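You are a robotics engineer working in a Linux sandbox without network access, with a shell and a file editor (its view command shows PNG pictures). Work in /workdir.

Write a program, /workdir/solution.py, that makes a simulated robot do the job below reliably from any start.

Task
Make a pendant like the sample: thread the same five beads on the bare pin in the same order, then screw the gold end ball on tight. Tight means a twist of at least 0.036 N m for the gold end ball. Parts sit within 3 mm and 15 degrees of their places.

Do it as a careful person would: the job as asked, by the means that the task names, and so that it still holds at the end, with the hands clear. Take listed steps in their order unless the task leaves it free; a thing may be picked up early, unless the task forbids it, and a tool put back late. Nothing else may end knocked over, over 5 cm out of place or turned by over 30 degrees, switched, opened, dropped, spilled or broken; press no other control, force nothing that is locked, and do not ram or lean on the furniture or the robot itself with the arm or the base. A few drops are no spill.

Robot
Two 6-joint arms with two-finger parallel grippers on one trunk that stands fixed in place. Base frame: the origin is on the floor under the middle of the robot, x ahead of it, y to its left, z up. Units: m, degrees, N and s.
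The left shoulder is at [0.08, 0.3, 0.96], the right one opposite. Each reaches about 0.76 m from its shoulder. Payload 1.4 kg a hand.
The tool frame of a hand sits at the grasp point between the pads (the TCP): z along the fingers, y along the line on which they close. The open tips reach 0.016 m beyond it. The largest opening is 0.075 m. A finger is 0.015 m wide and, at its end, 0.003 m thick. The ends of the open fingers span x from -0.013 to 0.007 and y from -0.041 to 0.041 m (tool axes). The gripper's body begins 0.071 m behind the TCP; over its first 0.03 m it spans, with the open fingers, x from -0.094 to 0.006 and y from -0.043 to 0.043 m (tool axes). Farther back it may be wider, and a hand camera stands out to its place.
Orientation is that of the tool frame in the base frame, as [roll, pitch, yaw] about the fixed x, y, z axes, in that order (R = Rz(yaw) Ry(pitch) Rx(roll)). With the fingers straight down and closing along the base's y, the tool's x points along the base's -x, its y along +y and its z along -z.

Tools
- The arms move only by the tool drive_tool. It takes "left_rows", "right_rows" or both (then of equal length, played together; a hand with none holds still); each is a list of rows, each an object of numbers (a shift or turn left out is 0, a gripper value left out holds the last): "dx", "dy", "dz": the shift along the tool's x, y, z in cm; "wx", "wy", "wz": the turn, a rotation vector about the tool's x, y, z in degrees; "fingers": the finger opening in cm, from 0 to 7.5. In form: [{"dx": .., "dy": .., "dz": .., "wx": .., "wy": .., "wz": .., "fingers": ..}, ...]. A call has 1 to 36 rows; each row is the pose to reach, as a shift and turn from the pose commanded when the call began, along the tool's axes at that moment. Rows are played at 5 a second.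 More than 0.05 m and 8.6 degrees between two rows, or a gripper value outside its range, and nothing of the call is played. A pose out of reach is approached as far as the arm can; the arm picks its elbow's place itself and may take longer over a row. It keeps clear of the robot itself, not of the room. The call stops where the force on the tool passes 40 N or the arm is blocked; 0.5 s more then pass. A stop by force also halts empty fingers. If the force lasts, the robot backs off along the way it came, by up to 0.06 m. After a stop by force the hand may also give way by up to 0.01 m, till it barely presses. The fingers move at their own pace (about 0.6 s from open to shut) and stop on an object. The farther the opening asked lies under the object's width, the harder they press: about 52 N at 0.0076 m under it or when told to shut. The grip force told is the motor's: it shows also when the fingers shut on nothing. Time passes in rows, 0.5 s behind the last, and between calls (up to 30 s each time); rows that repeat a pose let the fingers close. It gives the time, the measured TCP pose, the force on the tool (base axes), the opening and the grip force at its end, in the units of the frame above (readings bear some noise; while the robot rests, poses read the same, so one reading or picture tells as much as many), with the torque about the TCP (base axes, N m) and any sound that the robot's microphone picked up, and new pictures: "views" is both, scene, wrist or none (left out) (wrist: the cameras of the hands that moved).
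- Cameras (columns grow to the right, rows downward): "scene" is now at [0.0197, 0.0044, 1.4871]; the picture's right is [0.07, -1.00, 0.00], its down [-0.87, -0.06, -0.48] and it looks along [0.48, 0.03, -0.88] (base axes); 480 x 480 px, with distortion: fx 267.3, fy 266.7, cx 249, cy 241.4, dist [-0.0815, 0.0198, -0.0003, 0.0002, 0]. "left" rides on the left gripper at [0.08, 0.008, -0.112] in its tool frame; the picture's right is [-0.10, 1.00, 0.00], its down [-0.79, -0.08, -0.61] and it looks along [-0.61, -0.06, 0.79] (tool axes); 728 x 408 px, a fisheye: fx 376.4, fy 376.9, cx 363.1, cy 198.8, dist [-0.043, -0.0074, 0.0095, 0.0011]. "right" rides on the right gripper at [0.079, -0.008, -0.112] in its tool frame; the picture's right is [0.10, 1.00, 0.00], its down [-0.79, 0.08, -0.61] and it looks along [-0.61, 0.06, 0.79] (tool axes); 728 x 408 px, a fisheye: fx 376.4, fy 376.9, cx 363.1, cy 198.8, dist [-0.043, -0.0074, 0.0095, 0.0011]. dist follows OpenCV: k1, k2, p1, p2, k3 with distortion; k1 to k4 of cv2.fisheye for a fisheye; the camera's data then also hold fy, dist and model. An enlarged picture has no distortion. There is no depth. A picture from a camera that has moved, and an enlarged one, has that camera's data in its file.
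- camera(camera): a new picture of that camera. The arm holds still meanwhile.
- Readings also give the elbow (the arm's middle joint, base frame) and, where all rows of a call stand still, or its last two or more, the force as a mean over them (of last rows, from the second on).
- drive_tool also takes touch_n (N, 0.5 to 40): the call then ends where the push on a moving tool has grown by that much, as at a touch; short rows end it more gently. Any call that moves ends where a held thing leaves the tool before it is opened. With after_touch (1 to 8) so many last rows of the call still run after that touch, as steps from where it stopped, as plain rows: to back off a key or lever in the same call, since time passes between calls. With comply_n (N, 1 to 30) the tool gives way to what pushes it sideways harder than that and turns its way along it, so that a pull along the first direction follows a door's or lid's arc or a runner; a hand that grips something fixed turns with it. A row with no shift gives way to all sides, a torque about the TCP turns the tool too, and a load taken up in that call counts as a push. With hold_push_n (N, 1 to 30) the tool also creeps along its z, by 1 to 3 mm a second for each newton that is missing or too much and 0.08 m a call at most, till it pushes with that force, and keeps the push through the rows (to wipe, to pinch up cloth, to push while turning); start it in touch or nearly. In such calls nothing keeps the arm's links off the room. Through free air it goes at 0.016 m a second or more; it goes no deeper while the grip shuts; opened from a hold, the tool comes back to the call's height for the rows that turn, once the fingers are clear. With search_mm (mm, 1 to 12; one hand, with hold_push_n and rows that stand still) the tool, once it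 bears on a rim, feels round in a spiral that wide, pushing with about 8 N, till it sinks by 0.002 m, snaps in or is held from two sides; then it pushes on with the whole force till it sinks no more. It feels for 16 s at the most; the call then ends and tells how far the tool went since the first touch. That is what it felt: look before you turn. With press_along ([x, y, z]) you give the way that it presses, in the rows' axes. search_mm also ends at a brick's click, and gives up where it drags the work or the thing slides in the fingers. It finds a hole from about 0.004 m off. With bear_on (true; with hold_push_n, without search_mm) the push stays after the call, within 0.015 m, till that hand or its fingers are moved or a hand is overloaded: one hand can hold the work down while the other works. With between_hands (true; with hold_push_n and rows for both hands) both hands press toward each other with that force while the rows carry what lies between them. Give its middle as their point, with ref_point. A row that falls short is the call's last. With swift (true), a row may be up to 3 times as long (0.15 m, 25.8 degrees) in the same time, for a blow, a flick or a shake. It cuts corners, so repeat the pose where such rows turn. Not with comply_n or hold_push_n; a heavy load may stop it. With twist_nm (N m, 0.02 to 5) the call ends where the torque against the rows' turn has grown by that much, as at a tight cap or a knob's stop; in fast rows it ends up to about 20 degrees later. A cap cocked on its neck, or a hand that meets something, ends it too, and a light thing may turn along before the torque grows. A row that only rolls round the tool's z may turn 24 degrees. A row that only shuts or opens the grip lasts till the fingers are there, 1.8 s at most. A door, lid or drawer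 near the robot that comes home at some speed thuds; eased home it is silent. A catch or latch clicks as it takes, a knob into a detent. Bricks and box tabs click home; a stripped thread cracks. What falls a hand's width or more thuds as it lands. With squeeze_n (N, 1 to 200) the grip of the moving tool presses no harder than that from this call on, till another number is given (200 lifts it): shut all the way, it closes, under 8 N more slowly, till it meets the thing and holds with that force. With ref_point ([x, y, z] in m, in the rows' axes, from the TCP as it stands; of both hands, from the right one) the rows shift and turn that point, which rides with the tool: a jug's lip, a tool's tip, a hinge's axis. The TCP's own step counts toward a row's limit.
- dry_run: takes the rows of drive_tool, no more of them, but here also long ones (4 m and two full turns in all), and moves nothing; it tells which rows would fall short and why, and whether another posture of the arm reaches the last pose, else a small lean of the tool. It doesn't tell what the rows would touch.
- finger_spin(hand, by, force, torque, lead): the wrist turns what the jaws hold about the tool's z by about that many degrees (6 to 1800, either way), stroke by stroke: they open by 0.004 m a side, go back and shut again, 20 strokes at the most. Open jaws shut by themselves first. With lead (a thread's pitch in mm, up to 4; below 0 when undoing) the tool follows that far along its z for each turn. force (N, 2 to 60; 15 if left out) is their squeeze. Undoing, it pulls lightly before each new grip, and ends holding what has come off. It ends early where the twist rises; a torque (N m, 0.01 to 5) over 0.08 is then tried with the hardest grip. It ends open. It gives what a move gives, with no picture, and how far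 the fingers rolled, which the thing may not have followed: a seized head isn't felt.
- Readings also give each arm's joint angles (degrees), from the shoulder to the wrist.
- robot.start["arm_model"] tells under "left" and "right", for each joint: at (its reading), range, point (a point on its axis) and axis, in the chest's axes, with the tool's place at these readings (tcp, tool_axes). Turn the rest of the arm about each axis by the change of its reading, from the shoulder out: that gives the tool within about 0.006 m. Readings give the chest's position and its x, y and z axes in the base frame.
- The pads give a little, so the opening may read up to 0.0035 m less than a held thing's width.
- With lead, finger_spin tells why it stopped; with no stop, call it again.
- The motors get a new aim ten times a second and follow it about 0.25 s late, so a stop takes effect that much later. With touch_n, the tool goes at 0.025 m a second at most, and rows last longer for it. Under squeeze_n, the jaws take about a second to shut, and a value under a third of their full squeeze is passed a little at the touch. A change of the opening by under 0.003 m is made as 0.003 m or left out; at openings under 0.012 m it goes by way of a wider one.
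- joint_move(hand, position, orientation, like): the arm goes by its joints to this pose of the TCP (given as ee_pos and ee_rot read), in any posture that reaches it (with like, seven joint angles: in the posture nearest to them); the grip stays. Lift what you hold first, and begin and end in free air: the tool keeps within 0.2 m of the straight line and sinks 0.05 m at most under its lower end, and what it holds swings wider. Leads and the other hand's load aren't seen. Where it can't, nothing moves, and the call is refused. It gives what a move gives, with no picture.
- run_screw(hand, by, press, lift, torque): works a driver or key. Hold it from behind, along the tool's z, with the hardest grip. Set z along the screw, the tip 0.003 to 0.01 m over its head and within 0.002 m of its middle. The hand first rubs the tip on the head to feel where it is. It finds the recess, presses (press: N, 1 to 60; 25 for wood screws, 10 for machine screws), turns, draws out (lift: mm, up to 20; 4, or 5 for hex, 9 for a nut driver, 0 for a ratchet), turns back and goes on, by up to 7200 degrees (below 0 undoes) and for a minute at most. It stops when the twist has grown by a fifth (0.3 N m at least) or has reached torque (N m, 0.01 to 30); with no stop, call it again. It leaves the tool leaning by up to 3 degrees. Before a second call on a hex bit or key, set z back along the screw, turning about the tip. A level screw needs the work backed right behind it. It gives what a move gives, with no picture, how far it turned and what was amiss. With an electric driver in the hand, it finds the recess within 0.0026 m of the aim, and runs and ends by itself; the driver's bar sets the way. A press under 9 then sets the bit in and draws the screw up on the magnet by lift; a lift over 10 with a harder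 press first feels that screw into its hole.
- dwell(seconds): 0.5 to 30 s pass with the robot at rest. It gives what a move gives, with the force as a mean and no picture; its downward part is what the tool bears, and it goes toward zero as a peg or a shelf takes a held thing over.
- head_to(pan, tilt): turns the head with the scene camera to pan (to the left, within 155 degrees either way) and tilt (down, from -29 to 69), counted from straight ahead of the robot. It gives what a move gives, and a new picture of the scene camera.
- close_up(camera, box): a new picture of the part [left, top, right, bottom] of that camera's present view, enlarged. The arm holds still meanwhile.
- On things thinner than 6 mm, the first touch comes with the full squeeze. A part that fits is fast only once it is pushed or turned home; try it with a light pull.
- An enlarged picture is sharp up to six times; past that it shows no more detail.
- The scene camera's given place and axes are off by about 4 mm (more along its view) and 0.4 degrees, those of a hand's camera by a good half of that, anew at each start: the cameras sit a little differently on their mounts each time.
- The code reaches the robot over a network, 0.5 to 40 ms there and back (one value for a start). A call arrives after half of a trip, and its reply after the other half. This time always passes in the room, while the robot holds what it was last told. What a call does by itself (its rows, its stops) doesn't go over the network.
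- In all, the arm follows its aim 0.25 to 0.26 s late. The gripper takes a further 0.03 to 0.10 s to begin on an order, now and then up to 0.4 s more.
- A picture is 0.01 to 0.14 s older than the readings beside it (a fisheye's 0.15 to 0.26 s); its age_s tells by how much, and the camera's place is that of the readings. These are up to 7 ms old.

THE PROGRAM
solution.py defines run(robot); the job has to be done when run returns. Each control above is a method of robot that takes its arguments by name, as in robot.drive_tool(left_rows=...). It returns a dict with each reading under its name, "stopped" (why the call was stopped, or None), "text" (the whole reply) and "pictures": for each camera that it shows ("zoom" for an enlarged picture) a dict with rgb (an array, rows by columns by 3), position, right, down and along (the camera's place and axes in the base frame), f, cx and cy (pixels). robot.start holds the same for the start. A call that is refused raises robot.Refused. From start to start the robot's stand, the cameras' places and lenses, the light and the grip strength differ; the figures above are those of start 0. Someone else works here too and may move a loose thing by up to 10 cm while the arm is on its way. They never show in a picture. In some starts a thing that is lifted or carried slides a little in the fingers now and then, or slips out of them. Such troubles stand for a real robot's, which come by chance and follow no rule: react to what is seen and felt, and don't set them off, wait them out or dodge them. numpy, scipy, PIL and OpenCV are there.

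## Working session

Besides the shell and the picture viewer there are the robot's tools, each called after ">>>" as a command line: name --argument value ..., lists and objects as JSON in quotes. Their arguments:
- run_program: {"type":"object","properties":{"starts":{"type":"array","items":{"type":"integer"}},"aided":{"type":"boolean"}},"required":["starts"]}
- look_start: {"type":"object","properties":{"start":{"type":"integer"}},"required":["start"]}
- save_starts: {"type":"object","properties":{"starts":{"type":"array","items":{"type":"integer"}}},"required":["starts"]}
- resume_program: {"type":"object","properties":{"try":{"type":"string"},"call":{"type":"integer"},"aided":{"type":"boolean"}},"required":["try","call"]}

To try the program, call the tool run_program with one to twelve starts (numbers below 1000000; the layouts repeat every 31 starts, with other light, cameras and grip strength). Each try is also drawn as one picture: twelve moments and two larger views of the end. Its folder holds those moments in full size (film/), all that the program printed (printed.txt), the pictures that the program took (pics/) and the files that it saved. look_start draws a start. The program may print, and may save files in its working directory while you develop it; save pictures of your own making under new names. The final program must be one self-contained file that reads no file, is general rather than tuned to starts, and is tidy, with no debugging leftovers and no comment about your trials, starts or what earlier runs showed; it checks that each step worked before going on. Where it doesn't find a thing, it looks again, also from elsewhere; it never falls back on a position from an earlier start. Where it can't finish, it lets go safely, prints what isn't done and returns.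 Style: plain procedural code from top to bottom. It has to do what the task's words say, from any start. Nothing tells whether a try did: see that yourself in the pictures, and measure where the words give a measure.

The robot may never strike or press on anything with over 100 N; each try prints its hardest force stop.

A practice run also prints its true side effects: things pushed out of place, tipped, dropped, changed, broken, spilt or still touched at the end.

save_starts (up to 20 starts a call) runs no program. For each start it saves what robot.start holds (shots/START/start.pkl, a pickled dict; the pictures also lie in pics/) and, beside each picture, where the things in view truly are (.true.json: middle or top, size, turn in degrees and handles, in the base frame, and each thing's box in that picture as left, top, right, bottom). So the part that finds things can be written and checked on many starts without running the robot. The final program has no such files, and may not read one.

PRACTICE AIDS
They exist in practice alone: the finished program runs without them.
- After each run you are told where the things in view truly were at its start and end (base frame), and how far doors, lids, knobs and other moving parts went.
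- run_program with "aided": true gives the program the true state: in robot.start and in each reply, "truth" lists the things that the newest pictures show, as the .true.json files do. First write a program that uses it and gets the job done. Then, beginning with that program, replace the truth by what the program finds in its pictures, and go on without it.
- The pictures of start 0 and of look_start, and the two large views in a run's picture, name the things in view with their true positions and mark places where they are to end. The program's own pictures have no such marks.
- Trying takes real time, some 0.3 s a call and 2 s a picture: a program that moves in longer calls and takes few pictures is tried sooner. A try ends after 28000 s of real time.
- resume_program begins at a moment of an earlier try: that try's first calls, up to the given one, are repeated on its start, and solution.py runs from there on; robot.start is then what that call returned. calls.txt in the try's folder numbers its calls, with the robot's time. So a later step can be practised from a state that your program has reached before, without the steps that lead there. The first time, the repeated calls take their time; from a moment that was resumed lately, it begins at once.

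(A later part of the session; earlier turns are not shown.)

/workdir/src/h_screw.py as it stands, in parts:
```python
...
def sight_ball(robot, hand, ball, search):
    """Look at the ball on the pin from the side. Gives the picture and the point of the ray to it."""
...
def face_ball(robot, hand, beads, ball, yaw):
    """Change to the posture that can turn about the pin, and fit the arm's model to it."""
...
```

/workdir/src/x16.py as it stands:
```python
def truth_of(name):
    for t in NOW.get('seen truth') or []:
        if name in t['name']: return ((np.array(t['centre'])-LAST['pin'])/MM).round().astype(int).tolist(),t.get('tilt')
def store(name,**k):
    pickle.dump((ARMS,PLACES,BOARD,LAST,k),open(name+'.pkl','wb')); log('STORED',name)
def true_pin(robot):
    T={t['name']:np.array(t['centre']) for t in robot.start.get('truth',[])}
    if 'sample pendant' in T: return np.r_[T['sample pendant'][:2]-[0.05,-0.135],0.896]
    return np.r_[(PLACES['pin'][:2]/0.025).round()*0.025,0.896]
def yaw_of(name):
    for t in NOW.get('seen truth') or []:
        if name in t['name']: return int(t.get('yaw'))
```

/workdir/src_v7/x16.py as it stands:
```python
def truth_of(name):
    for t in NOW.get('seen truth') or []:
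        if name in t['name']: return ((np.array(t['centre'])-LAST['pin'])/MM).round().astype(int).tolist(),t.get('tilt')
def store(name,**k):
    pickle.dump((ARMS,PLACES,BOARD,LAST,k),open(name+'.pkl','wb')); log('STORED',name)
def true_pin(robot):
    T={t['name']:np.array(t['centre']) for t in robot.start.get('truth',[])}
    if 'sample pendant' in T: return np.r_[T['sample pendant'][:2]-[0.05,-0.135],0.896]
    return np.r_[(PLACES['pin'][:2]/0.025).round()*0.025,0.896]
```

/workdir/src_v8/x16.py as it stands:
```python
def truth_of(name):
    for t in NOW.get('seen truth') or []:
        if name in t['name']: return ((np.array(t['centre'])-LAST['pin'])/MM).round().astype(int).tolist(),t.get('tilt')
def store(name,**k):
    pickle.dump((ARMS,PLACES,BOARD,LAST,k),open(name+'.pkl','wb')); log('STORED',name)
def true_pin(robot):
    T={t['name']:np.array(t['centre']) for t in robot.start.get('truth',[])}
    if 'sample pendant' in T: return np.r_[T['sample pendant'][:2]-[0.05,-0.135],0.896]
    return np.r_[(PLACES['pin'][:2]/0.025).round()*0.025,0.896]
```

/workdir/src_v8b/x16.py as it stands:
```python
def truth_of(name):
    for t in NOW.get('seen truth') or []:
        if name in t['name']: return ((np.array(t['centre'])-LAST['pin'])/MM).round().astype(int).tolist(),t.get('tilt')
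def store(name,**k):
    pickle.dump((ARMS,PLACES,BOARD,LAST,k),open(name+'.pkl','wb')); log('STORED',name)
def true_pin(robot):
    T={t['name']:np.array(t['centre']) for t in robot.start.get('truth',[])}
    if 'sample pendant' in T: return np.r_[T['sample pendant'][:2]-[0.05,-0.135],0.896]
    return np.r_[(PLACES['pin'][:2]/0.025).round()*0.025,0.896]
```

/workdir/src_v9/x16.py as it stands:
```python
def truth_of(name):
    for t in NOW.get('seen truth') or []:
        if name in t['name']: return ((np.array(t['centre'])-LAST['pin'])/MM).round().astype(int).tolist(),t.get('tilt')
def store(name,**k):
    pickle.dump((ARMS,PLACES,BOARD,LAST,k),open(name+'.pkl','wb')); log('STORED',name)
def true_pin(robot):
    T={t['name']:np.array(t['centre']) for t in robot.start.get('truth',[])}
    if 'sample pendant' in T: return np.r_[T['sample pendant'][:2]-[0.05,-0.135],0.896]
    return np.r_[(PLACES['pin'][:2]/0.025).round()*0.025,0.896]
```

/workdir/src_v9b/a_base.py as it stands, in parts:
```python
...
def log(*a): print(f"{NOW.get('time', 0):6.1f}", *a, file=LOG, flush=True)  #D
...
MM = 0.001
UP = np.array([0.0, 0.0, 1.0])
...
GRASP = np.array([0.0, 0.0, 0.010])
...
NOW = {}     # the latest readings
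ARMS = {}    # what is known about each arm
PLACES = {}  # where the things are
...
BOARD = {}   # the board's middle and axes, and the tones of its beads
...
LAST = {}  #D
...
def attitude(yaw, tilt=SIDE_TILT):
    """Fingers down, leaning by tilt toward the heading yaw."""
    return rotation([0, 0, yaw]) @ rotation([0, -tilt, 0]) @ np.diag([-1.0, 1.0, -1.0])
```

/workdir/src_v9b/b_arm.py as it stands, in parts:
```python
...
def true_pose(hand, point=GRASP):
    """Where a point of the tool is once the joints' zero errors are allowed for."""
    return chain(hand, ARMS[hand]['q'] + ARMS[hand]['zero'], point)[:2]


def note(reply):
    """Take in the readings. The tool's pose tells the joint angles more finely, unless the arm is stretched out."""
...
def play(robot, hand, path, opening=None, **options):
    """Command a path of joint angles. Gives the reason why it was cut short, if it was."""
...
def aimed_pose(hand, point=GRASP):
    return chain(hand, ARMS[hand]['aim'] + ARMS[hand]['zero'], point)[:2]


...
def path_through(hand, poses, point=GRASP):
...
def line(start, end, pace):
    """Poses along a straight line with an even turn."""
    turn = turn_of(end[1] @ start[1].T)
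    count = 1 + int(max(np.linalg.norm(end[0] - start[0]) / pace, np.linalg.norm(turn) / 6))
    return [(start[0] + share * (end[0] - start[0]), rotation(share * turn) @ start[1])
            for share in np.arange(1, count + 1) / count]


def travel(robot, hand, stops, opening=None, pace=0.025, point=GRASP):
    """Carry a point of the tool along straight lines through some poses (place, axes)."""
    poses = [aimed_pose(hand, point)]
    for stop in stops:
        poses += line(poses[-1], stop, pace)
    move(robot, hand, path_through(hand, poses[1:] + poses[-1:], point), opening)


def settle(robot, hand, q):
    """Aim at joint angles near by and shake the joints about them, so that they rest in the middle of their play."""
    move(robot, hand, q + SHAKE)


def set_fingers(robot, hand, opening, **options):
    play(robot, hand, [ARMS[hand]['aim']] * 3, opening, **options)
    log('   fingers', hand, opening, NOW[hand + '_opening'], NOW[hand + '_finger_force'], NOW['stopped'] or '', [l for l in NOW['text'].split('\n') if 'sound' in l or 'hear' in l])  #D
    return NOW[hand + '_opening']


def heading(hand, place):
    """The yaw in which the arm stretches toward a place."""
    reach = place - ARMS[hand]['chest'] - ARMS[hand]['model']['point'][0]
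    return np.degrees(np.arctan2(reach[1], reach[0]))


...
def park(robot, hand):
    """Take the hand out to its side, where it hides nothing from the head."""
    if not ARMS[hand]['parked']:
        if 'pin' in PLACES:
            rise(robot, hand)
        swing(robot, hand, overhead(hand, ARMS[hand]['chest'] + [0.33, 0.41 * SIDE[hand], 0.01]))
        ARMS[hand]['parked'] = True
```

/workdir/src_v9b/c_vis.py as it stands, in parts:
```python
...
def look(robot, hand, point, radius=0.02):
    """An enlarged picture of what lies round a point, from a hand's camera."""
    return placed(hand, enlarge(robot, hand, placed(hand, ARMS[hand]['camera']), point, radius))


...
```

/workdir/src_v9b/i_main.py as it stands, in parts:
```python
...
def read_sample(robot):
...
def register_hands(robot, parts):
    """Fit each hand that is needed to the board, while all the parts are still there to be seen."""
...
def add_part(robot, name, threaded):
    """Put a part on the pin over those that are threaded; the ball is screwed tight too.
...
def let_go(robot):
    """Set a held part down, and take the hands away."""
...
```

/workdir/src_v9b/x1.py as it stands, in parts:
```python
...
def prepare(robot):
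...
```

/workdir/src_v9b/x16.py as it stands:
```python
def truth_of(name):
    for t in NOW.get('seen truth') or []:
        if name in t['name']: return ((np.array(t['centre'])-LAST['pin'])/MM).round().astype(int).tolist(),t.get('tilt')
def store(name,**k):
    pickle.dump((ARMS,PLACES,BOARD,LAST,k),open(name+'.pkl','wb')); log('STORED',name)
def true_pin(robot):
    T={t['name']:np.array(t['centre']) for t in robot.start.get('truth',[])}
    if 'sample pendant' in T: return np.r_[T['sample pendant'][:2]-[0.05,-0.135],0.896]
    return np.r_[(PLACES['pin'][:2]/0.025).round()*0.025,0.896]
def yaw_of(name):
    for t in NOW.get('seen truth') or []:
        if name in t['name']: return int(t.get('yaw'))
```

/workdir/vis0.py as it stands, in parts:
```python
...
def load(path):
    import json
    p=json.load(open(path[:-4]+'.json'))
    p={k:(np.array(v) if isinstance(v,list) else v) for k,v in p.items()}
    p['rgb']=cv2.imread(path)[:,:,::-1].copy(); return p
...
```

```bash
cd /workdir && ls runs/023_start7 | head -30; wc runs/023_start7/*.txt; cat runs/023_start7/dbg.txt 2>/dev/null | cut -c1-200 | tail -70
```

```text
calls.txt
d001_full.jpg
d002_full.jpg
d003_full.jpg
d004_full.jpg
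d005_full.jpg
d006_full.jpg
d007_full.jpg
d008_full.jpg
d009_full.jpg
d010_full.jpg
d011_full.jpg
d012_full.jpg
d013_full.jpg
d014_full.jpg
d015_full.jpg
d016_full.jpg
d017_full.jpg
d018_full.jpg
d019_full.jpg
d020_full.jpg
d021_full.jpg
d022_full.jpg
d023_full.jpg
d024_full.jpg
d025_full.jpg
d026_full.jpg
d027_full.jpg
d028_full.jpg
d029_full.jpg
  430  1720  9037 runs/023_start7/calls.txt
  179  2625 16035 runs/023_start7/dbg.txt
    0     0     0 runs/023_start7/printed.txt
  609  4345 25072 total
 383.0      creep right [ 1.11 -0.01  0.25] [-3.0, -0.6, 0.2]
 386.1    fingers right 0 0.0133 11.1  []
 386.1 before 7 10 [('gold', [0.0, 0.0, 1.0], -72.0, 0), ('bare', [0.0, 0.0, -37.0], -91.0, 0)] [-0.45 -0.07 -4.96] [-3.2, -0.3, 0.3] [0.03, -0.07, -0.01]
 388.1   at 20 [('gold', [1.0, 0.0, 1.0], -82.0, 0), ('bare', [0.0, 0.0, -38.0], -92.0, 0)] [-0.86  2.04 -5.62] [2.5, 2.5, 1.0] [0.04, 0.02, 0.02] 11.1 []
 390.1   at 0 [('gold', [0.0, 0.0, 0.0], -82.0, 0), ('bare', [0.0, 0.0, -38.0], -92.0, 0)] [ 0.45  2.52 -5.7 ] [3.8, 1.8, 0.6] [0.02, -0.01, 0.05] 9.6 []
 392.2   at -20 [('gold', [-1.0, -1.0, 0.0], -83.0, 1), ('bare', [0.0, -1.0, -38.0], -92.0, 1)] [-0.83  0.65 -5.29] [-1.1, -0.4, -0.3] [0.01, 0.05, 0.08] 10.7 []
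 394.2   at -40 [('gold', [-2.0, -2.0, 1.0], -81.0, 2), ('bare', [-1.0, -1.0, -38.0], -91.0, 2)] [-0.86 -0.03 -3.93] [-2.7, -3.2, 0.2] [0.03, 0.0, 0.07] 9.1 []
 395.6    fingers right 0.026 0.026 0.1  []
 395.6 after 7 [('gold', [0.0, 0.0, 0.0], -80.0, 0), ('bare', [0.0, 0.0, -39.0], -90.0, 0)]
 395.6 STORED stroke7
 399.2      creep right [ 2.7  -0.91 -4.95] [-7.2, -3.1, -1.3]
 400.6      creep right [ 1.39  0.59 -2.04] [-2.4, -0.5, -0.2]
 401.5      creep right [1.41 0.09 0.89] [-3.6, -1.7, -0.2]
 404.6    fingers right 0 0.0129 10.1  []
 404.6 before 8 10 [('gold', [1.0, 0.0, 0.0], -80.0, 1), ('bare', [1.0, 0.0, -39.0], -90.0, 1)] [ 1.24  0.99 -0.27] [-0.8, 0.3, 0.6] [-0.06, 0.01, -0.04]
 406.7   at 20 [('gold', [2.0, 1.0, 0.0], -81.0, 2), ('bare', [1.0, 0.0, -39.0], -91.0, 1)] [ 0.99  3.63 -1.2 ] [3.8, 1.0, 2.6] [-0.01, 0.01, 0.1] 11.6 []
 408.7   at 0 [('gold', [1.0, 0.0, 0.0], -81.0, 1), ('bare', [1.0, 0.0, -39.0], -91.0, 1)] [ 2.03  3.22 -1.7 ] [3.7, 1.5, 1.5] [0.0, 0.04, 0.07] 10.2 []
 410.7   at -20 [('gold', [0.0, -1.0, 0.0], -83.0, 1), ('bare', [0.0, 0.0, -39.0], -92.0, 1)] [-0.18  1.17 -0.95] [-0.4, -1.4, -0.2] [-0.02, 0.0, 0.07] 11.9 []
 412.7   at -40 [('gold', [0.0, -1.0, 0.0], -82.0, 1), ('bare', [0.0, 0.0, -39.0], -92.0, 1)] [-0.62  0.4  -0.38] [-1.7, -1.9, -0.1] [0.04, 0.03, 0.05] 10.3 []
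 414.2    fingers right 0.026 0.026 0.0  []
 414.2 after 8 [('gold', [0.0, 0.0, 0.0], -82.0, 0), ('bare', [0.0, 0.0, -39.0], -92.0, 0)]
 414.2 STORED stroke8
 417.8      creep right [ 2.29 -0.81 -4.24] [-3.1, -1.0, -0.3]
 419.0      creep right [ 1.37 -0.51 -2.34] [-3.4, -1.5, 0.4]
 420.1      creep right [ 0.67 -0.22 -1.76] [-1.7, -0.6, 0.3]
 422.1    fingers right 0 0.0129 10.8  []
 422.1 before 9 15 [('gold', [0.0, 0.0, 0.0], -81.0, 0), ('bare', [0.0, 0.0, -39.0], -91.0, 0)] [-0.19  0.52 -2.45] [-2.8, -0.6, 0.6] [0.0, -0.05, -0.05]
 424.1   at 20 [('gold', [1.0, 1.0, 0.0], -83.0, 1), ('bare', [0.0, 1.0, -39.0], -92.0, 1)] [-0.46  3.22 -3.26] [4.0, 1.6, 1.3] [-0.01, 0.01, 0.09] 12.2 []
 426.1   at 0 [('gold', [0.0, 1.0, 0.0], -82.0, 0), ('bare', [0.0, 0.0, -39.0], -92.0, 0)] [ 0.54  2.95 -3.73] [1.3, 0.4, 0.9] [0.02, -0.02, 0.04] 10.8 []
 428.1   at -20 [('gold', [0.0, -1.0, 0.0], -83.0, 1), ('bare', [0.0, 0.0, -39.0], -92.0, 1)] [-1.34  0.87 -2.88] [-0.4, -2.0, 0.0] [-0.01, -0.02, 0.1] 12.1 []
 430.1   at -40 [('gold', [0.0, -1.0, 0.0], -82.0, 1), ('bare', [0.0, 0.0, -38.0], -92.0, 1)] [-2.06  0.7  -1.85] [-2.6, -2.5, -0.4] [0.04, 0.0, 0.03] 10.8 []
 431.5    fingers right 0.026 0.0259 0.0  []
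 431.5 after 9 [('gold', [0.0, 0.0, 0.0], -82.0, 0), ('bare', [0.0, 0.0, -39.0], -92.0, 0)]
 431.5 STORED stroke9
 435.2      creep right [ 2.09 -2.05 -5.5 ] [-2.8, -0.3, 0.7]
 436.5      creep right [ 0.77  0.86 -4.09] [0.2, 1.2, 1.0]
 437.7      creep right [ 0.19  0.87 -0.99] [-2.2, -0.3, 0.3]
 439.8    fingers right 0 0.0128 17.2  []
 439.8 before 10 20 [('gold', [1.0, 0.0, 0.0], -81.0, 1), ('bare', [1.0, 0.0, -39.0], -91.0, 1)] [ 0.4  -0.48 -1.19] [-2.0, -0.1, 1.0] [-0.04, -0.01, -0.02]
 441.8   at 20 [('gold', [1.0, 1.0, 0.0], -83.0, 1), ('bare', [0.0, 1.0, -39.0], -93.0, 1)] [-0.74  2.9  -1.57] [1.1, 1.4, 1.1] [0.03, -0.04, 0.11] 17.9 []
 443.8   at 0 [('gold', [0.0, 0.0, 0.0], -83.0, 0), ('bare', [0.0, 0.0, -39.0], -92.0, 0)] [ 1.21  3.24 -1.32] [2.4, 1.0, 2.2] [0.04, -0.01, 0.03] 17.1 []
 445.9   at -20 [('gold', [0.0, 0.0, 0.0], -83.0, 0), ('bare', [0.0, 0.0, -39.0], -93.0, 0)] [ 0.73  1.86 -0.89] [0.2, -0.8, 1.1] [0.0, 0.01, 0.14] 17.8 []
 447.9   at -40 [('gold', [0.0, -1.0, 0.0], -83.0, 1), ('bare', [0.0, 0.0, -39.0], -92.0, 1)] [-0.51  1.23  0.12] [-2.5, -3.2, 0.4] [0.03, -0.02, 0.06] 17.2 []
 449.1    fingers right 0.026 0.0259 0.1  []
 449.1 after 10 [('gold', [0.0, 0.0, 0.0], -82.0, 0), ('bare', [0.0, 0.0, -39.0], -92.0, 0)]
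 449.1 STORED stroke10
 452.7      creep right [ 3.16 -1.32 -3.57] [-7.1, -3.0, -1.3]
 453.8      creep right [ 1.12 -0.43 -1.39] [-2.2, -1.4, -0.4]
 454.8      creep right [ 0.7   0.07 -1.18] [-3.4, -1.0, 0.2]
 456.6    fingers right 0 0.0126 28.5  []
 456.6 before 11 30 [('gold', [0.0, 0.0, 0.0], -82.0, 0), ('bare', [0.0, 0.0, -39.0], -92.0, 0)] [-0.09  0.36  0.19] [-0.5, 0.5, 1.7] [-0.04, 0.03, -0.04]
 458.6   at 20 [('gold', [1.0, 1.0, 0.0], -83.0, 1), ('bare', [0.0, 0.0, -39.0], -93.0, 1)] [-0.02  3.45 -0.12] [2.3, 0.9, 3.7] [-0.04, -0.01, 0.18] 30.1 []
 460.6   at 0 [('gold', [0.0, 1.0, 0.0], -83.0, 0), ('bare', [0.0, 0.0, -39.0], -93.0, 0)] [1.63 3.89 0.06] [-0.5, -1.0, 0.8] [0.04, -0.07, 0.17] 28.4 []
 462.6   at -20 [('gold', [0.0, 0.0, 0.0], -84.0, 0), ('bare', [0.0, 0.0, -39.0], -93.0, 0)] [0.33 2.16 0.31] [-2.1, -2.5, 0.3] [0.05, -0.01, 0.22] 29.2 []
 464.6   at -40 [('gold', [0.0, 0.0, 0.0], -83.0, 0), ('bare', [0.0, 0.0, -39.0], -93.0, 0)] [-0.69  1.56  1.62] [-2.9, -2.8, 0.2] [0.03, -0.03, 0.14] 28.6 []
 466.0    fingers right 0.026 0.0257 0.0  []
 466.0 after 11 [('gold', [0.0, 0.0, 0.0], -82.0, 0), ('bare', [0.0, 0.0, -39.0], -92.0, 0)]
 466.0 STORED stroke11
 469.6      creep right [ 2.1  -1.14 -5.18] [-0.7, 0.2, 0.4]
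 471.0      creep right [ 1.62 -0.52 -0.65] [-4.3, -1.4, -1.2]
 471.9      creep right [ 0.49  0.67 -0.87] [-2.6, -0.7, 0.7]
 473.3    fingers right 0 0.0124 54.0  []
 473.3 before 12 50 [('gold', [0.0, 0.0, 0.0], -82.0, 0), ('bare', [0.0, 0.0, -39.0], -92.0, 0)] [-0.49 -0.46  0.87] [-2.7, 0.5, 0.6] [-0.04, 0.02, -0.03]
 475.3   at 20 [('gold', [0.0, 1.0, 0.0], -85.0, 0), ('bare', [0.0, 0.0, -39.0], -95.0, 0)] [-1.15  2.63  0.54] [2.9, 0.5, 3.2] [-0.08, 0.06, 0.43] 54.0 []
 477.3   at 0 [('gold', [0.0, 0.0, 0.0], -84.0, 0), ('bare', [0.0, 0.0, -39.0], -94.0, 0)] [1.01 2.96 0.43] [0.2, -0.2, 1.0] [-0.01, -0.03, 0.31] 54.5 []
 479.3   at -20 [('gold', [0.0, 0.0, -1.0], -86.0, 0), ('bare', [0.0, 0.0, -39.0], -96.0, 0)] [1.43 2.85 0.99] [-1.8, -3.5, 0.4] [0.0, -0.03, 0.44] 53.7 []
 481.3   at -40 [('gold', [0.0, 0.0, -1.0], -85.0, 0), ('bare', [0.0, 0.0, -39.0], -94.0, 0)] [-0.01  1.94  1.89] [-1.7, -3.7, 0.3] [0.05, 0.01, 0.32] 54.1 []
 482.7    fingers right 0.026 0.0255 0.0  []
 482.7 after 12 [('gold', [0.0, 0.0, 0.0], -81.0, 0), ('bare', [0.0, 0.0, -39.0], -91.0, 0)]
 482.7 STORED stroke12
```

```bash
cd /workdir && for r in runs/059* runs/060* runs/057* runs/058*; do echo == $r; grep -E "STROKE| X |yaw|Y " $r/dbg.txt | cut -c1-170 | head -45; done | head -150
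```

```text
== runs/059_start124012
 374.8 TRUTH [{'name': 'green glass bead', 'centre': [0.425, -0.15, 0.841], 'size': [0.016, 0.015, 0.011], 'yaw': -96.0, 'tilt': 0, 'foot_top_z': [0.836, 0.847]}, {'name'
== runs/060_start124012
 657.5 X 12 10.4 0 105 85/0.05/f1.2/z0 66/0.03/f1.7/z0 46/0.02/f-0.7/z0 26/0.01/f-0.8/z0 end 26 [0, 0, 0] None black -135
 673.7 X 12 9.7 0 26 9/0.03/f2.2/z0 -10/0.06/f2.3/z0 -29/0.05/f-0.6/z0 -47/0.05/f-0.8/z0 end -47 [0, 0, 0] None black -136
 689.7 X 12 10.1 0 -47 -66/0.06/f1.9/z0 -81/0.09/f-0.2/z0 -90/0.09/f-0.9/z0 -90/0.06/f-1.0/z0 end -89 [1, 0, 0] None black -139
 705.8 X 12 11.2 0 -89 -91/0.01/f1.9/z0 -95/0.00/f1.3/z-1 -101/0.07/f-1.1/z0 -101/0.05/f-1.5/z0 end -101 [1, 0, -1] None black -141
 727.4 X 12 11.1 0 -100 -101/0.06/f0.7/z0 -100/0.03/f0.4/z0 -103/0.09/f0.3/z0 -103/0.06/f-0.9/z0 end -103 [1, 0, -1] None black -142
 743.5 X 12 15.0 0 -102 -122/0.02/f1.5/z-1 -139/0.08/f0.1/z0 -156/0.06/f-1.4/z-1 -164/0.09/f-0.6/z0 end -164 [1, 0, -1] None black -145
 759.7 X 12 10.9 0 -164 -163/0.07/f1.8/z-1 -164/0.08/f2.1/z-1 -164/0.06/f-0.4/z0 -164/0.08/f0.5/z0 end -164 [1, 0, -1] None black -145
 775.5 X 12 10.9 0 -163 -162/0.04/f0.4/z-1 -179/0.07/f1.8/z-1 170/0.05/f-1.6/z-1 170/0.05/f-2.4/z0 end 170 [1, 0, -1] None black -146
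 791.9 X 12 11.2 0 171 170/0.09/f0.7/z-1 171/0.10/f-0.3/z-1 170/0.11/f-1.3/z0 170/0.05/f-0.7/z0 end 170 [1, 0, -1] None black -146
 808.1 X 12 8.8 0 170 170/0.06/f0.7/z-1 151/0.04/f1.7/z-1 142/0.04/f-1.3/z-1 136/0.10/f-1.2/z-1 end 137 [1, 0, -1] None black -149
 819.0 X 3 3.1 0 137 140/-0.01/f0.4/z-1 142/-0.04/f-1.3/z0 end 141 [1, 0, -1] None black -147
 833.6 X 5 6.6 0 141 142/-0.03/f1.2/z0 141/-0.08/f-0.1/z0 end 141 [1, 0, -1] None black -147
 845.1 X 8 9.5 0 141 143/-0.06/f0.5/z0 142/-0.09/f0.5/z0 end 142 [1, 0, -1] None black -146
 856.6 X 12 10.1 0 142 143/-0.04/f0.4/z0 142/-0.07/f-0.2/z0 end 141 [1, 0, -1] None black -147
== runs/057_start951734
== runs/058_start714256
```

```bash
cd /workdir && grep -n "def look" -A32 src/c_vis.py | head -80; grep -n "def levels_of" -A6 src/*.py; grep -n "def ray" -A12 src/c_vis.py; grep -n "def project" -A12 src/c_vis.py;  grep -n "def thread" -A60 src/g_thread.py
```

```text
34:def look(robot, hand, point, radius=0.02):
35-    """An enlarged picture of what lies round a point, from a hand's camera."""
36-    return placed(hand, enlarge(robot, hand, placed(hand, ARMS[hand]['camera']), point, radius))
37-
38-
39-def view_axes(pic, point, up=UP):
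40-    ray = unit(point - pic['position'])
41-    across = unit(np.cross(ray, up))
42-    return across, np.cross(ray, across), ray
43-
44-
45-def facing(pic, point, half, step, up=UP):
46-    """The picture redrawn as seen straight toward a point, at step metres a pixel there."""
47-    across, down, _ = view_axes(pic, point, up)
48-    n = int(round(half / step))
49-    grid = np.arange(-n, n + 1) * step
50-    uv = project(pic, point + grid[None, :, None] * across + grid[:, None, None] * down).astype(np.float32)
51-    rgb = pic['rgb'].astype(np.float32)
52-    shrink = step * pic['f'] / np.linalg.norm(point - pic['position'])
53-    if shrink > 1.3:
54-        rgb = cv2.GaussianBlur(rgb, (0, 0), 0.4 * shrink)
55-    return np.clip(cv2.remap(rgb, uv[..., 0], uv[..., 1], cv2.INTER_CUBIC, borderMode=cv2.BORDER_REPLICATE), 0, 255)
56-
57-
58-def at_height(pic, point, height):
59-    """The points of the same rays that lie at a height."""
60-    ray = point - pic['position']
61-    return pic['position'] + ray * (height - pic['position'][2]) / ray[..., 2:]
62-
63-
64-def edge_maps(image, sigma, bins=24):
65-    """How clear an edge runs through each pixel, for each of so many directions."""
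66-    g = cv2.GaussianBlur(np.log(image + 30), (0, 0), sigma)
src/c_vis.py:163:def levels_of(beads):
src/c_vis.py-164-    """How high over the pin's tip the middles of some beads are once they are threaded."""
src/c_vis.py-165-    halves = np.array([half_height(name) for name in beads])
src/c_vis.py-166-    return 2 * np.cumsum(halves) - halves - PIN_LENGTH
src/c_vis.py-167-
src/c_vis.py-168-
src/c_vis.py-169-def bead_outlines(name, pic, point):
5:def project(pic, points):
6-    d = np.asarray(points, float) - pic['position']
7-    depth = np.maximum(d @ pic['along'], 1e-6)
8-    a, b = d @ pic['right'] / depth, d @ pic['down'] / depth
9-    r, k, scale = np.hypot(a, b) + 1e-9, pic.get('dist'), 1
10-    if pic.get('model') == 'fisheye':
11-        t = np.arctan(r)
12-        scale = t * (1 + k[0] * t ** 2 + k[1] * t ** 4 + k[2] * t ** 6 + k[3] * t ** 8) / r
13-    elif k is not None:
14-        scale = 1 + k[0] * r ** 2 + k[1] * r ** 4
15-    return np.stack([pic['cx'] + pic['f'] * a * scale, pic['cy'] + pic.get('fy', pic['f']) * b * scale], -1)
16-
17-
69:def thread(robot, hand):
70-    """Set the held part on the pin and let it go. One that won't go on is put down, to be gripped anew."""
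71-    name = HELD['name']
72-    for _ in range(9):
73-        top, tip = sight_pin(robot, hand)
74-        if HELD['askew']:
75-            break
76-        if align(robot, hand, top, tip) and let_down(robot, hand, top, tip):
77-            set_fingers(robot, hand, 0.028)
78-            HELD.clear()
79-            rise(robot, hand)
80-            return
81-        log('FAILED attempt')  #D
82-    put_down(robot, hand)
83-    raise Trouble(f'the {name} part did not go on the pin')
84-
85-
86-def on_pin(robot, hand, name, level):
87-    """Whether the topmost thing on the pin has a part's outline and tone, with its middle that high over the tip."""
88-    expected = PLACES['pin'] + level * UP
89-    pic = look(robot, hand, expected, 0.026)
90-    seen, score = find_bead(pic, name, expected, 14 * MM)
91-    tone = np.median(ring_tones(pic, seen, 0.85 * SHAPES[name][0] * MM, 0.6), 0)
92-    excess = unlikeness(tone, TONES[name]) - unlikeness(tone, list(TONES.values())).min()
93-    log('RESULT', name, truth_of(name), 'tone', round(excess, 2), round(score, 2), (seen - expected)[:2] / MM)  #D
94-    return score > 0.33 and excess < 1.6
```

```bash
cd /workdir && sed -n 17,36p src/c_vis.py && cat > src/x29.py <<'EOF'
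def fine(robot,hand):
    k=dict(NOW); mid=PLACES['pin']-0.03*UP; pic=look(robot,hand,mid,0.05); T=NOW['seen truth']; NOW.update(k); NOW['seen truth']=T
    Z={}; Y={}
    for t in T:
        for n in ('gold','black','pink','white','silver','green','bare'):
            if n in t['name'] and 'box' in t and np.hypot(*(np.array(t['centre'])-PLACES['pin'])[:2])<0.02:
                b=t['box']; r=pic['along']+pic['right']*((b[0]+b[2])/2-pic['cx'])/pic['f']+pic['down']*((b[1]+b[3])/2-pic['cy'])/pic['f']
                s=np.linalg.norm((PLACES['pin']-pic['position'])[:2])/np.linalg.norm(r[:2])
                Z[n]=(pic['position'][2]+s*r[2])/MM; Y[n]=int(t['yaw'])
    ref=Z.get('green',Z.get('bare',0))
    return ' '.join(f"{n[:2]}:{Y[n]}@{Z[n]-ref:.2f}" for n in ('gold','black','pink','white','green','bare') if n in Z)
def xstroke(robot, hand, ball, yaw, aim, squeeze, deep, dz, turns):
    tool = attitude(yaw + turns[0])
    travel(robot, hand, [(aim-deep*MM*UP, tool)], 0.026)
    for k in range(12):
        settle(robot, hand, path_through(hand, [(aim-deep*MM*UP, tool)])[0])
        miss = sight_ball(robot, hand, ball, 6 * MM)[1] - deep*MM*UP - true_pose(hand, GRASP)[0]
        aim = aim + 0.5 * miss
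        if np.linalg.norm(miss[:2]) < (1.5 + 0.1 * k) * MM and abs(miss[2]) < (1.2 + 0.1 * k) * MM:
            break
    log('X squeeze',squeeze,'deep',deep,'dz',dz)
    log('     open ',fine(robot,hand))
    set_fingers(robot, hand, 0, squeeze_n=squeeze)
    log('     shut ',fine(robot,hand),NOW[hand+'_opening'])
    for turn in turns[1:]:
        poses = line(aimed_pose(hand), (aim + (dz-deep) * MM * UP, attitude(yaw + turn)), 2 * MM)
        play(robot, hand, path_through(hand, poses + poses[-1:]))
        extra=[l for l in NOW['text'].split('\n') if 'sound' in l or 'hear' in l or 'crack' in l or 'click' in l]
        log(f"     {turn:4d} ",fine(robot,hand),f"M {NOW[hand + '_moment'][2]:.2f} fz {NOW[hand + '_wrist_force'][2]:.1f} h {(true_pose(hand)[0]-ball)[2]/MM:.1f}",NOW[hand+'_opening'],extra or '')
    set_fingers(robot, hand, 0.026)
    log('     free ',fine(robot,hand))
    return aim
def run(robot):
    A,P,B,L,k=pickle.load(open('/workdir/runs/059_start124012/late.pkl','rb'))
    ARMS.update(A); PLACES.update(P); BOARD.update(B); LAST.update(L); hand=k['hand']; aim=k['aim']
    note(robot.dwell(seconds=0.5))
    ball = PLACES['pin'] + 1 * MM * UP
    yaw = heading(hand, ball)
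    F=[40,20,0,-20,-40]
    for deep in (0,0,-2,-2,-2,-2,3,3,3,3,6,7,8,8):
        aim=xstroke(robot,hand,ball,yaw,aim,35,deep,-5,F)
    for deep in (3,3,3,3,3,3,-1):
        aim=xstroke(robot,hand,ball,yaw,aim,35,deep,0,F[::-1])
    park(robot,hand)
EOF
./mk.sh x16.py x29.py
```

```text
def placed(hand, pic):
    """A hand's picture, with its camera where the arm's corrected model has it."""
    eye, tool = true_pose(hand, ARMS[hand]['eye'])
    return {**pic, 'position': eye, **{key: tool @ axis for key, axis in ARMS[hand]['view'].items()}}


def enlarge(robot, name, camera, point, radius):
    rows, columns = camera['rgb'].shape[:2]
    half = radius / np.linalg.norm(point - camera['position']) * camera['f']
    half = int(np.clip(half, max(rows, columns) / 12, rows / 2))
    u, v = np.clip(project(camera, point), half, [columns - half, rows - half]).astype(int).tolist()
    reply = note(robot.close_up(camera=name, box=[u - half, v - half, u + half, v + half]))
    NOW['seen truth'] = reply.get('truth', [])  #D
    return reply['pictures']['zoom']


def look(robot, hand, point, radius=0.02):
    """An enlarged picture of what lies round a point, from a hand's camera."""
    return placed(hand, enlarge(robot, hand, placed(hand, ARMS[hand]['camera']), point, radius))
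```

>>> resume_program --try "059_start124012" --call 429 --aided true

```text
start 124012: the program ran to its end; ended at 1000 s after 355 calls; force stops 0; side effects: none; picture: runs/067_start124012/film.png
truly, at the start (base frame, m): green glass bead middle [0.455, -0.04, 0.824], turned -90.0 degrees; fluted silver bead middle [0.375, -0.26, 0.823], turned -90.0 degrees; white pearl bead middle [0.38, 0.005, 0.825], turned -90.0 degrees; pink glass bead middle [0.455, 0.005, 0.824], turned -90.0 degrees; black glass bead middle [0.38, -0.085, 0.823], turned -90.0 degrees; gold end ball middle [0.375, -0.305, 0.826], turned -90.0 degrees; sample pendant middle [0.475, -0.285, 0.861], turned -90.0 degrees; red glass bead middle [0.375, -0.215, 0.823], turned -90.0 degrees; bare pendant pin middle [0.425, -0.15, 0.857], turned -90.0 degrees; bead board middle [0.425, -0.15, 0.816], turned -90.0 degrees; terminal zero key middle [0.601, -0.3, 0.827], slid to -0.0 (shut 0.0, open 0.002); terminal clear key middle [0.601, -0.276, 0.827], slid to -0.0 (shut 0.0, open 0.002); terminal enter key middle [0.601, -0.324, 0.827], slid to -0.0 (shut 0.0, open 0.002); terminal eight key middle [0.622, -0.3, 0.827], slid to -0.0 (shut 0.0, open 0.002); terminal seven key middle [0.622, -0.276, 0.827], slid to -0.0 (shut 0.0, open 0.002); terminal nine key middle [0.622, -0.324, 0.827], slid to -0.0 (shut 0.0, open 0.002)
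truly, at the end (base frame, m): green glass bead middle [0.426, -0.151, 0.841], turned 12.0 degrees; fluted silver bead middle [0.426, -0.15, 0.851], turned 48.0 degrees; white pearl bead middle [0.426, -0.15, 0.862], turned 28.0 degrees; pink glass bead middle [0.425, -0.15, 0.874], turned 59.0 degrees; black glass bead middle [0.426, -0.151, 0.884], turned 175.0 degrees; gold end ball middle [0.426, -0.15, 0.896], turned -161.0 degrees; sample pendant middle [0.476, -0.285, 0.861], turned -90.0 degrees; red glass bead middle [0.376, -0.215, 0.823], turned -90.0 degrees; bare pendant pin middle [0.426, -0.15, 0.857], turned -89.0 degrees; bead board middle [0.426, -0.15, 0.816], turned -90.0 degrees; terminal enter key middle [0.601, -0.324, 0.827], slid to -0.0 (shut 0.0, open 0.002); terminal zero key middle [0.601, -0.3, 0.827], slid to -0.0 (shut 0.0, open 0.002); terminal clear key middle [0.601, -0.276, 0.827], slid to -0.0 (shut 0.0, open 0.002); terminal nine key middle [0.622, -0.324, 0.827], slid to -0.0 (shut 0.0, open 0.002); terminal eight key middle [0.622, -0.3, 0.827], slid to -0.0 (shut 0.0, open 0.002); terminal seven key middle [0.622, -0.276, 0.827], slid to -0.0 (shut 0.0, open 0.002)
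truly, parts that move: terminal zero key slides from 0 (shut) to 2 (open) mm: -0 at the start, -0 to -0 on the way, -0 at the end; terminal clear key slides from 0 (shut) to 2 (open) mm: -0 at the start, -0 to -0 on the way, -0 at the end; terminal enter key slides from 0 (shut) to 2 (open) mm: -0 at the start, -0 to -0 on the way, -0 at the end; terminal eight key slides from 0 (shut) to 2 (open) mm: -0 at the start, -0 to -0 on the way, -0 at the end; terminal seven key slides from 0 (shut) to 2 (open) mm: -0 at the start, -0 to -0 on the way, -0 at the end; terminal nine key slides from 0 (shut) to 2 (open) mm: -0 at the start, -0 to -0 on the way, -0 at the end
```

```bash
cd /workdir && grep -vE "ball |fingers|miss" runs/067_start124012/dbg.txt | cut -c8-150
```

```text
X squeeze 35 deep 0 dz -5
     open  
     shut   0.0127
       20   M 0.06 fz 2.7 h -2.1 0.0127 
        0   M 0.03 fz 4.1 h -1.5 0.0127 
      -20   M 0.02 fz 1.8 h -1.9 0.0127 
      -40   M 0.01 fz 1.6 h -3.2 0.0127 
     free  
X squeeze 35 deep 0 dz -5
     open  
     shut   0.0127
       20   M 0.10 fz 3.7 h -2.0 0.0127 
        0   M 0.04 fz 4.9 h -1.6 0.0127 
      -20   M 0.05 fz 0.5 h -2.1 0.0127 
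      -40   M 0.06 fz 0.9 h -3.2 0.0127 
     free  
X squeeze 35 deep -2 dz -5
     open  
     shut   0.0126
       20   M 0.04 fz 3.3 h -1.2 0.0126 
        0   M 0.09 fz 2.5 h -0.9 0.0126 
      -20   M 0.12 fz 1.5 h -1.4 0.0126 
      -40   M 0.12 fz 0.8 h -2.3 0.0126 
     free  
X squeeze 35 deep -2 dz -5
     open  
     shut   0.0127
       20   M 0.18 fz 5.2 h 1.3 0.0127 
        0   M 0.19 fz 4.4 h 1.8 0.0127 
      -20   M 0.15 fz 1.9 h 1.3 0.0127 
      -40   M 0.22 fz 1.9 h 0.1 0.0126 
     free  
X squeeze 35 deep -2 dz -5
     open  
     shut   0.0127
       20   M 0.16 fz 3.0 h -0.6 0.0127 
        0   M 0.15 fz 3.6 h -0.4 0.0125 
      -20   M 0.16 fz 1.7 h -0.6 0.0127 
      -40   M 0.16 fz 1.3 h -2.0 0.0125 
     free  
X squeeze 35 deep -2 dz -5
     open  
     shut   0.0127
       20   M 0.07 fz 3.6 h -1.2 0.0127 
        0   M 0.22 fz 2.6 h -1.0 0.0125 
      -20   M 0.19 fz -0.2 h -1.4 0.0127 
      -40   M 0.15 fz 1.1 h -2.5 0.0126 
     free  
X squeeze 35 deep 3 dz -5
     open  
     shut   0.0127
       20   M 0.06 fz 3.5 h -4.6 0.0126 
        0   M 0.08 fz 4.1 h -4.7 0.0127 
      -20   M 0.06 fz 1.1 h -5.1 0.0126 
      -40   M 0.06 fz 2.8 h -6.1 0.0127 
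     free  
X squeeze 35 deep 3 dz -5
     open  
     shut   0.0127
       20   M 0.06 fz 3.0 h -4.7 0.0127 
        0   M 0.08 fz 3.7 h -4.1 0.0127 
      -20   M 0.23 fz 2.0 h -4.7 0.0127 
      -40   M 0.02 fz -1.0 h -6.1 0.0127 
     free  
X squeeze 35 deep 3 dz -5
     open  
     shut   0.0127
       20   M 0.06 fz 4.4 h -5.0 0.0127 
        0   M 0.25 fz 4.0 h -4.7 0.0126 
      -20   M 0.16 fz 2.5 h -5.2 0.0127 
      -40   M 0.19 fz 2.2 h -6.3 0.0126 
     free  
X squeeze 35 deep 3 dz -5
     open  
     shut   0.0129
       20   M 0.12 fz 2.9 h -6.6 0.0129 
        0   M 0.20 fz 3.4 h -6.1 0.0127 
      -20   M 0.17 fz 0.6 h -6.3 0.0129 
      -40   M 0.20 fz -0.5 h -7.7 0.0126 
     free  
X squeeze 35 deep 6 dz -5
     open  
     shut   0.0129
       20   M 0.14 fz 2.3 h -7.4 0.0127 
        0   M 0.20 fz 2.4 h -7.7 0.0127 
      -20   M 0.14 fz 1.6 h -8.1 0.0127 
      -40   M 0.12 fz -0.3 h -9.0 0.0126 
     free  
X squeeze 35 deep 7 dz -5
     open  
     shut   0.013
       20   M 0.15 fz 2.6 h -9.0 0.0127 
        0   M 0.20 fz 2.3 h -9.2 0.0129 
      -20   M 0.14 fz 0.4 h -9.5 0.0127 
      -40   M 0.17 fz -0.5 h -10.6 0.0129 
     free  
X squeeze 35 deep 8 dz -5
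     open  
     shut   0.013
       20   M 0.09 fz 3.1 h -10.3 0.0127 
        0   M 0.18 fz 2.8 h -9.6 0.0127 
      -20   M 0.12 fz 0.7 h -10.1 0.0129 
      -40   M 0.19 fz -0.6 h -11.3 0.0127 
     free  
X squeeze 35 deep 8 dz -5
     open  
     shut   0.0129
       20   M 0.07 fz 2.1 h -9.6 0.0129 
        0   M 0.27 fz 2.2 h -9.6 0.0126 
      -20   M 0.11 fz 0.5 h -9.7 0.013 
      -40   M 0.17 fz 0.9 h -10.9 0.0126 
     free  
X squeeze 35 deep 3 dz 0
     open  
     shut   0.0127
      -20   M -0.04 fz 0.8 h -5.3 0.0127 
        0   M -0.08 fz 1.2 h -5.1 0.0127 
       20   M -0.08 fz 0.6 h -4.9 0.0127 
       40   M -0.05 fz 0.3 h -5.9 0.0127 
     free  
X squeeze 35 deep 3 dz 0
     open  
     shut   0.0127
      -20   M -0.04 fz 0.3 h -5.2 0.0127 
        0   M -0.08 fz 1.9 h -4.6 0.0127 
       20   M -0.10 fz -0.1 h -4.7 0.0127 
       40   M -0.10 fz 0.2 h -5.8 0.0127 
     free  
X squeeze 35 deep 3 dz 0
     open  
     shut   0.0129
      -20   M -0.10 fz 0.0 h -6.5 0.0129 
        0   M -0.09 fz 0.3 h -5.8 0.0129 
       20   M -0.10 fz 0.4 h -6.0 0.0129 
       40   M -0.07 fz -0.3 h -6.7 0.0129 
     free  
X squeeze 35 deep 3 dz 0
     open  
     shut   0.0127
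      -20   M -0.02 fz 3.2 h -4.4 0.0127 
        0   M -0.10 fz 1.0 h -3.6 0.0127 
       20   M -0.01 fz -0.3 h -3.6 0.0127 
       40   M -0.05 fz 0.2 h -4.8 0.0127 
     free  
X squeeze 35 deep 3 dz 0
     open  
     shut   0.0126
      -20   M -0.06 fz 1.2 h -4.8 0.0126 
        0   M -0.03 fz 1.9 h -4.1 0.0126 
       20   M -0.02 fz 0.7 h -4.3 0.0126 
       40   M -0.06 fz 0.9 h -4.7 0.0126 
     free  
X squeeze 35 deep 3 dz 0
     open  
     shut   0.0127
      -20   M -0.05 fz 2.5 h -5.3 0.0127 
        0   M -0.07 fz 0.7 h -4.9 0.0127 
       20   M -0.04 fz -0.5 h -3.6 0.0127 
       40   M -0.04 fz -0.2 h -4.6 0.0127 
     free  
X squeeze 35 deep -1 dz 0
     open  
     shut   0.0127
      -20   M -0.01 fz 1.2 h -0.6 0.0127 
        0   M -0.06 fz 0.3 h -0.1 0.0127 
       20   M -0.03 fz -0.6 h 0.2 0.0127 
       40   M 0.01 fz 0.3 h -0.3 0.0127 
     free  
```

```bash
cd /workdir && python3 - <<'EOF'
import json,glob,cv2,numpy as np
fs=sorted(glob.glob('runs/067_start124012/pics/*_zoom.json'))
L=[(f,json.load(open(f))) for f in fs]
print(len(L)); print([ (f.split('/')[-1][:3],int(j['f'])) for f,j in L][:60])
EOF
```

```text
176
[('481', 2219), ('482', 962), ('484', 970), ('486', 961), ('488', 962), ('490', 962), ('492', 971), ('494', 953), ('497', 2219), ('498', 970), ('500', 961), ('502', 953), ('504', 953), ('506', 962), ('508', 962), ('511', 961), ('514', 2217), ('515', 961), ('517', 961), ('519', 970), ('521', 971), ('523', 970), ('525', 979), ('527', 971), ('530', 2210), ('531', 979), ('533', 979), ('535', 971), ('537', 971), ('539', 979), ('541', 971), ('543', 961), ('547', 2217), ('549', 2217), ('550', 970), ('552', 971), ('554', 979), ('556', 970), ('558', 979), ('560', 979), ('562', 971), ('565', 2214), ('567', 2219), ('568', 970), ('570',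 970), ('572', 970), ('574', 961), ('576', 970), ('578', 988), ('580', 971), ('583', 2226), ('584', 944), ('587', 953), ('589', 953), ('591', 944), ('593', 953), ('595', 953), ('597', 944), ('600', 2229), ('601', 961)]
```

```bash
cd /workdir && python3 - <<'EOF'
import json,glob,cv2,numpy as np
fs=sorted(glob.glob('runs/067_start124012/pics/*_zoom.json'))
L=[f for f in fs if json.load(open(f))['f']<1200]
print(len(L))
S=[L[i:i+7] for i in range(0,len(L),7)]
im=cv2.imread(S[0][0].replace('.json','.png')); print(im.shape)
row=[]
for s in (0,3,6,9,13,20):
    im=cv2.imread(S[s][0].replace('.json','.png')); h,w=im.shape[:2]
    row.append(im[:, w//2-130:w//2+130])
cv2.imwrite('/tmp/a.png',np.hstack(row))
EOF
```

```text
147
(728, 728, 3)
```

View /tmp/a.png

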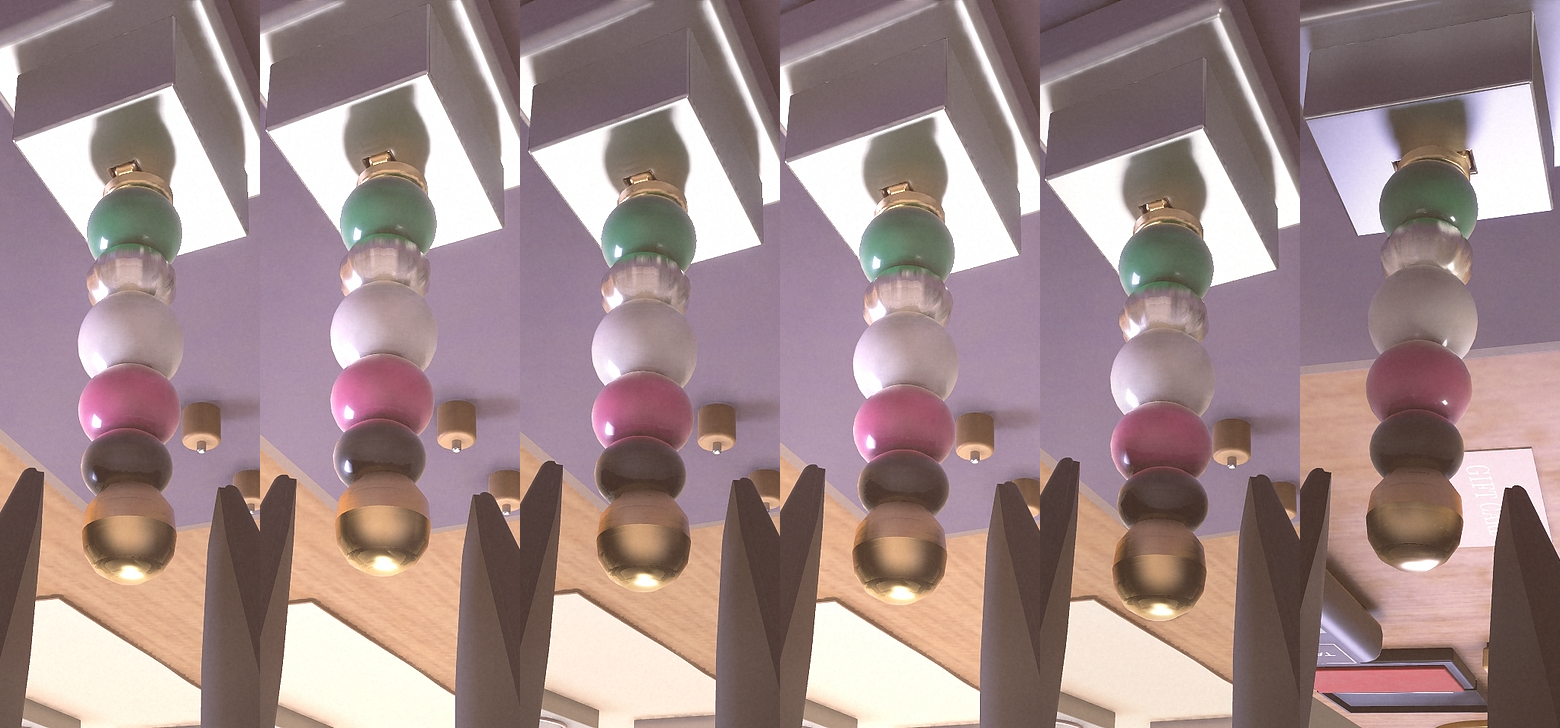

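```bash
cd /workdir && cat > src/x30.py <<'EOF'
def ft(name):
    for t in NOW.get('seen truth') or []:
        if name in t['name']: return int(t['yaw']),round(t['centre'][2]*1000)-800,[round(v*1000)-800 for v in t['foot_top_z']]
def peek(robot,hand):
    k=dict(NOW); look(robot,hand,PLACES['pin']); s=NOW['seen truth']; r=ft('gold'),ft('bare'); NOW.update(k); NOW['seen truth']=s; return r
def xstroke(robot, hand, ball, yaw, aim, squeeze, deep, dz, turns, each):
    tool = attitude(yaw + turns[0])
    travel(robot, hand, [(aim-deep*MM*UP, tool)], 0.026)
    for k in range(12):
        settle(robot, hand, path_through(hand, [(aim-deep*MM*UP, tool)])[0])
        miss = sight_ball(robot, hand, ball, 6 * MM)[1] - deep*MM*UP - true_pose(hand, GRASP)[0]
        aim = aim + 0.5 * miss
        if np.linalg.norm(miss[:2]) < (1.5 + 0.1 * k) * MM and abs(miss[2]) < (1.6 + 0.1 * k) * MM:
            break
    set_fingers(robot, hand, 0, squeeze_n=squeeze)
    out=[]
    for turn in turns:
        poses = line(aimed_pose(hand), (aim + (dz-deep) * MM * UP, attitude(yaw + turn)), 2 * MM)
        play(robot, hand, path_through(hand, poses + poses[-1:]))
        out.append(f"{peek(robot,hand)[0][0] if each else ''}/{NOW[hand + '_moment'][2]:.2f}/h{(true_pose(hand)[0]-ball)[2]/MM:.1f}")
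    set_fingers(robot, hand, 0.026)
    log('X',squeeze,'deep',deep,'dz',dz,*out,'end',*peek(robot,hand))
    return aim
def screw(robot, hand, beads, twists):
    ball = PLACES['pin'] + 1 * MM * UP
    yaw = heading(hand, ball)
    face_ball(robot, hand, beads, ball, yaw)
    log('X start',*peek(robot,hand))
    F=[40,20,0,-20,-40]; aim=ball
    for n in range(26):
        aim=xstroke(robot,hand,ball,yaw,aim,min(10+2*n,35),min(0.25*n,4),-5,F,n>16)
    for deep,dz in ((6,-5),(2,-14),(-2,-5),(3,3)):
        aim=xstroke(robot,hand,ball,yaw,aim,35,deep,dz,F,True)
    for n in range(2):
        aim=xstroke(robot,hand,ball,yaw,aim,20,2,-2,F[::-1],True)
def run(robot):
    prepare(robot)
    read_sample(robot)
    LAST['pin'] = true_pin(robot)
    register_hands(robot, ['gold'])
    add_part(robot,'gold',[])
    let_go(robot)
EOF
./mk.sh x16.py x30.py
```

```text
(no output)
```

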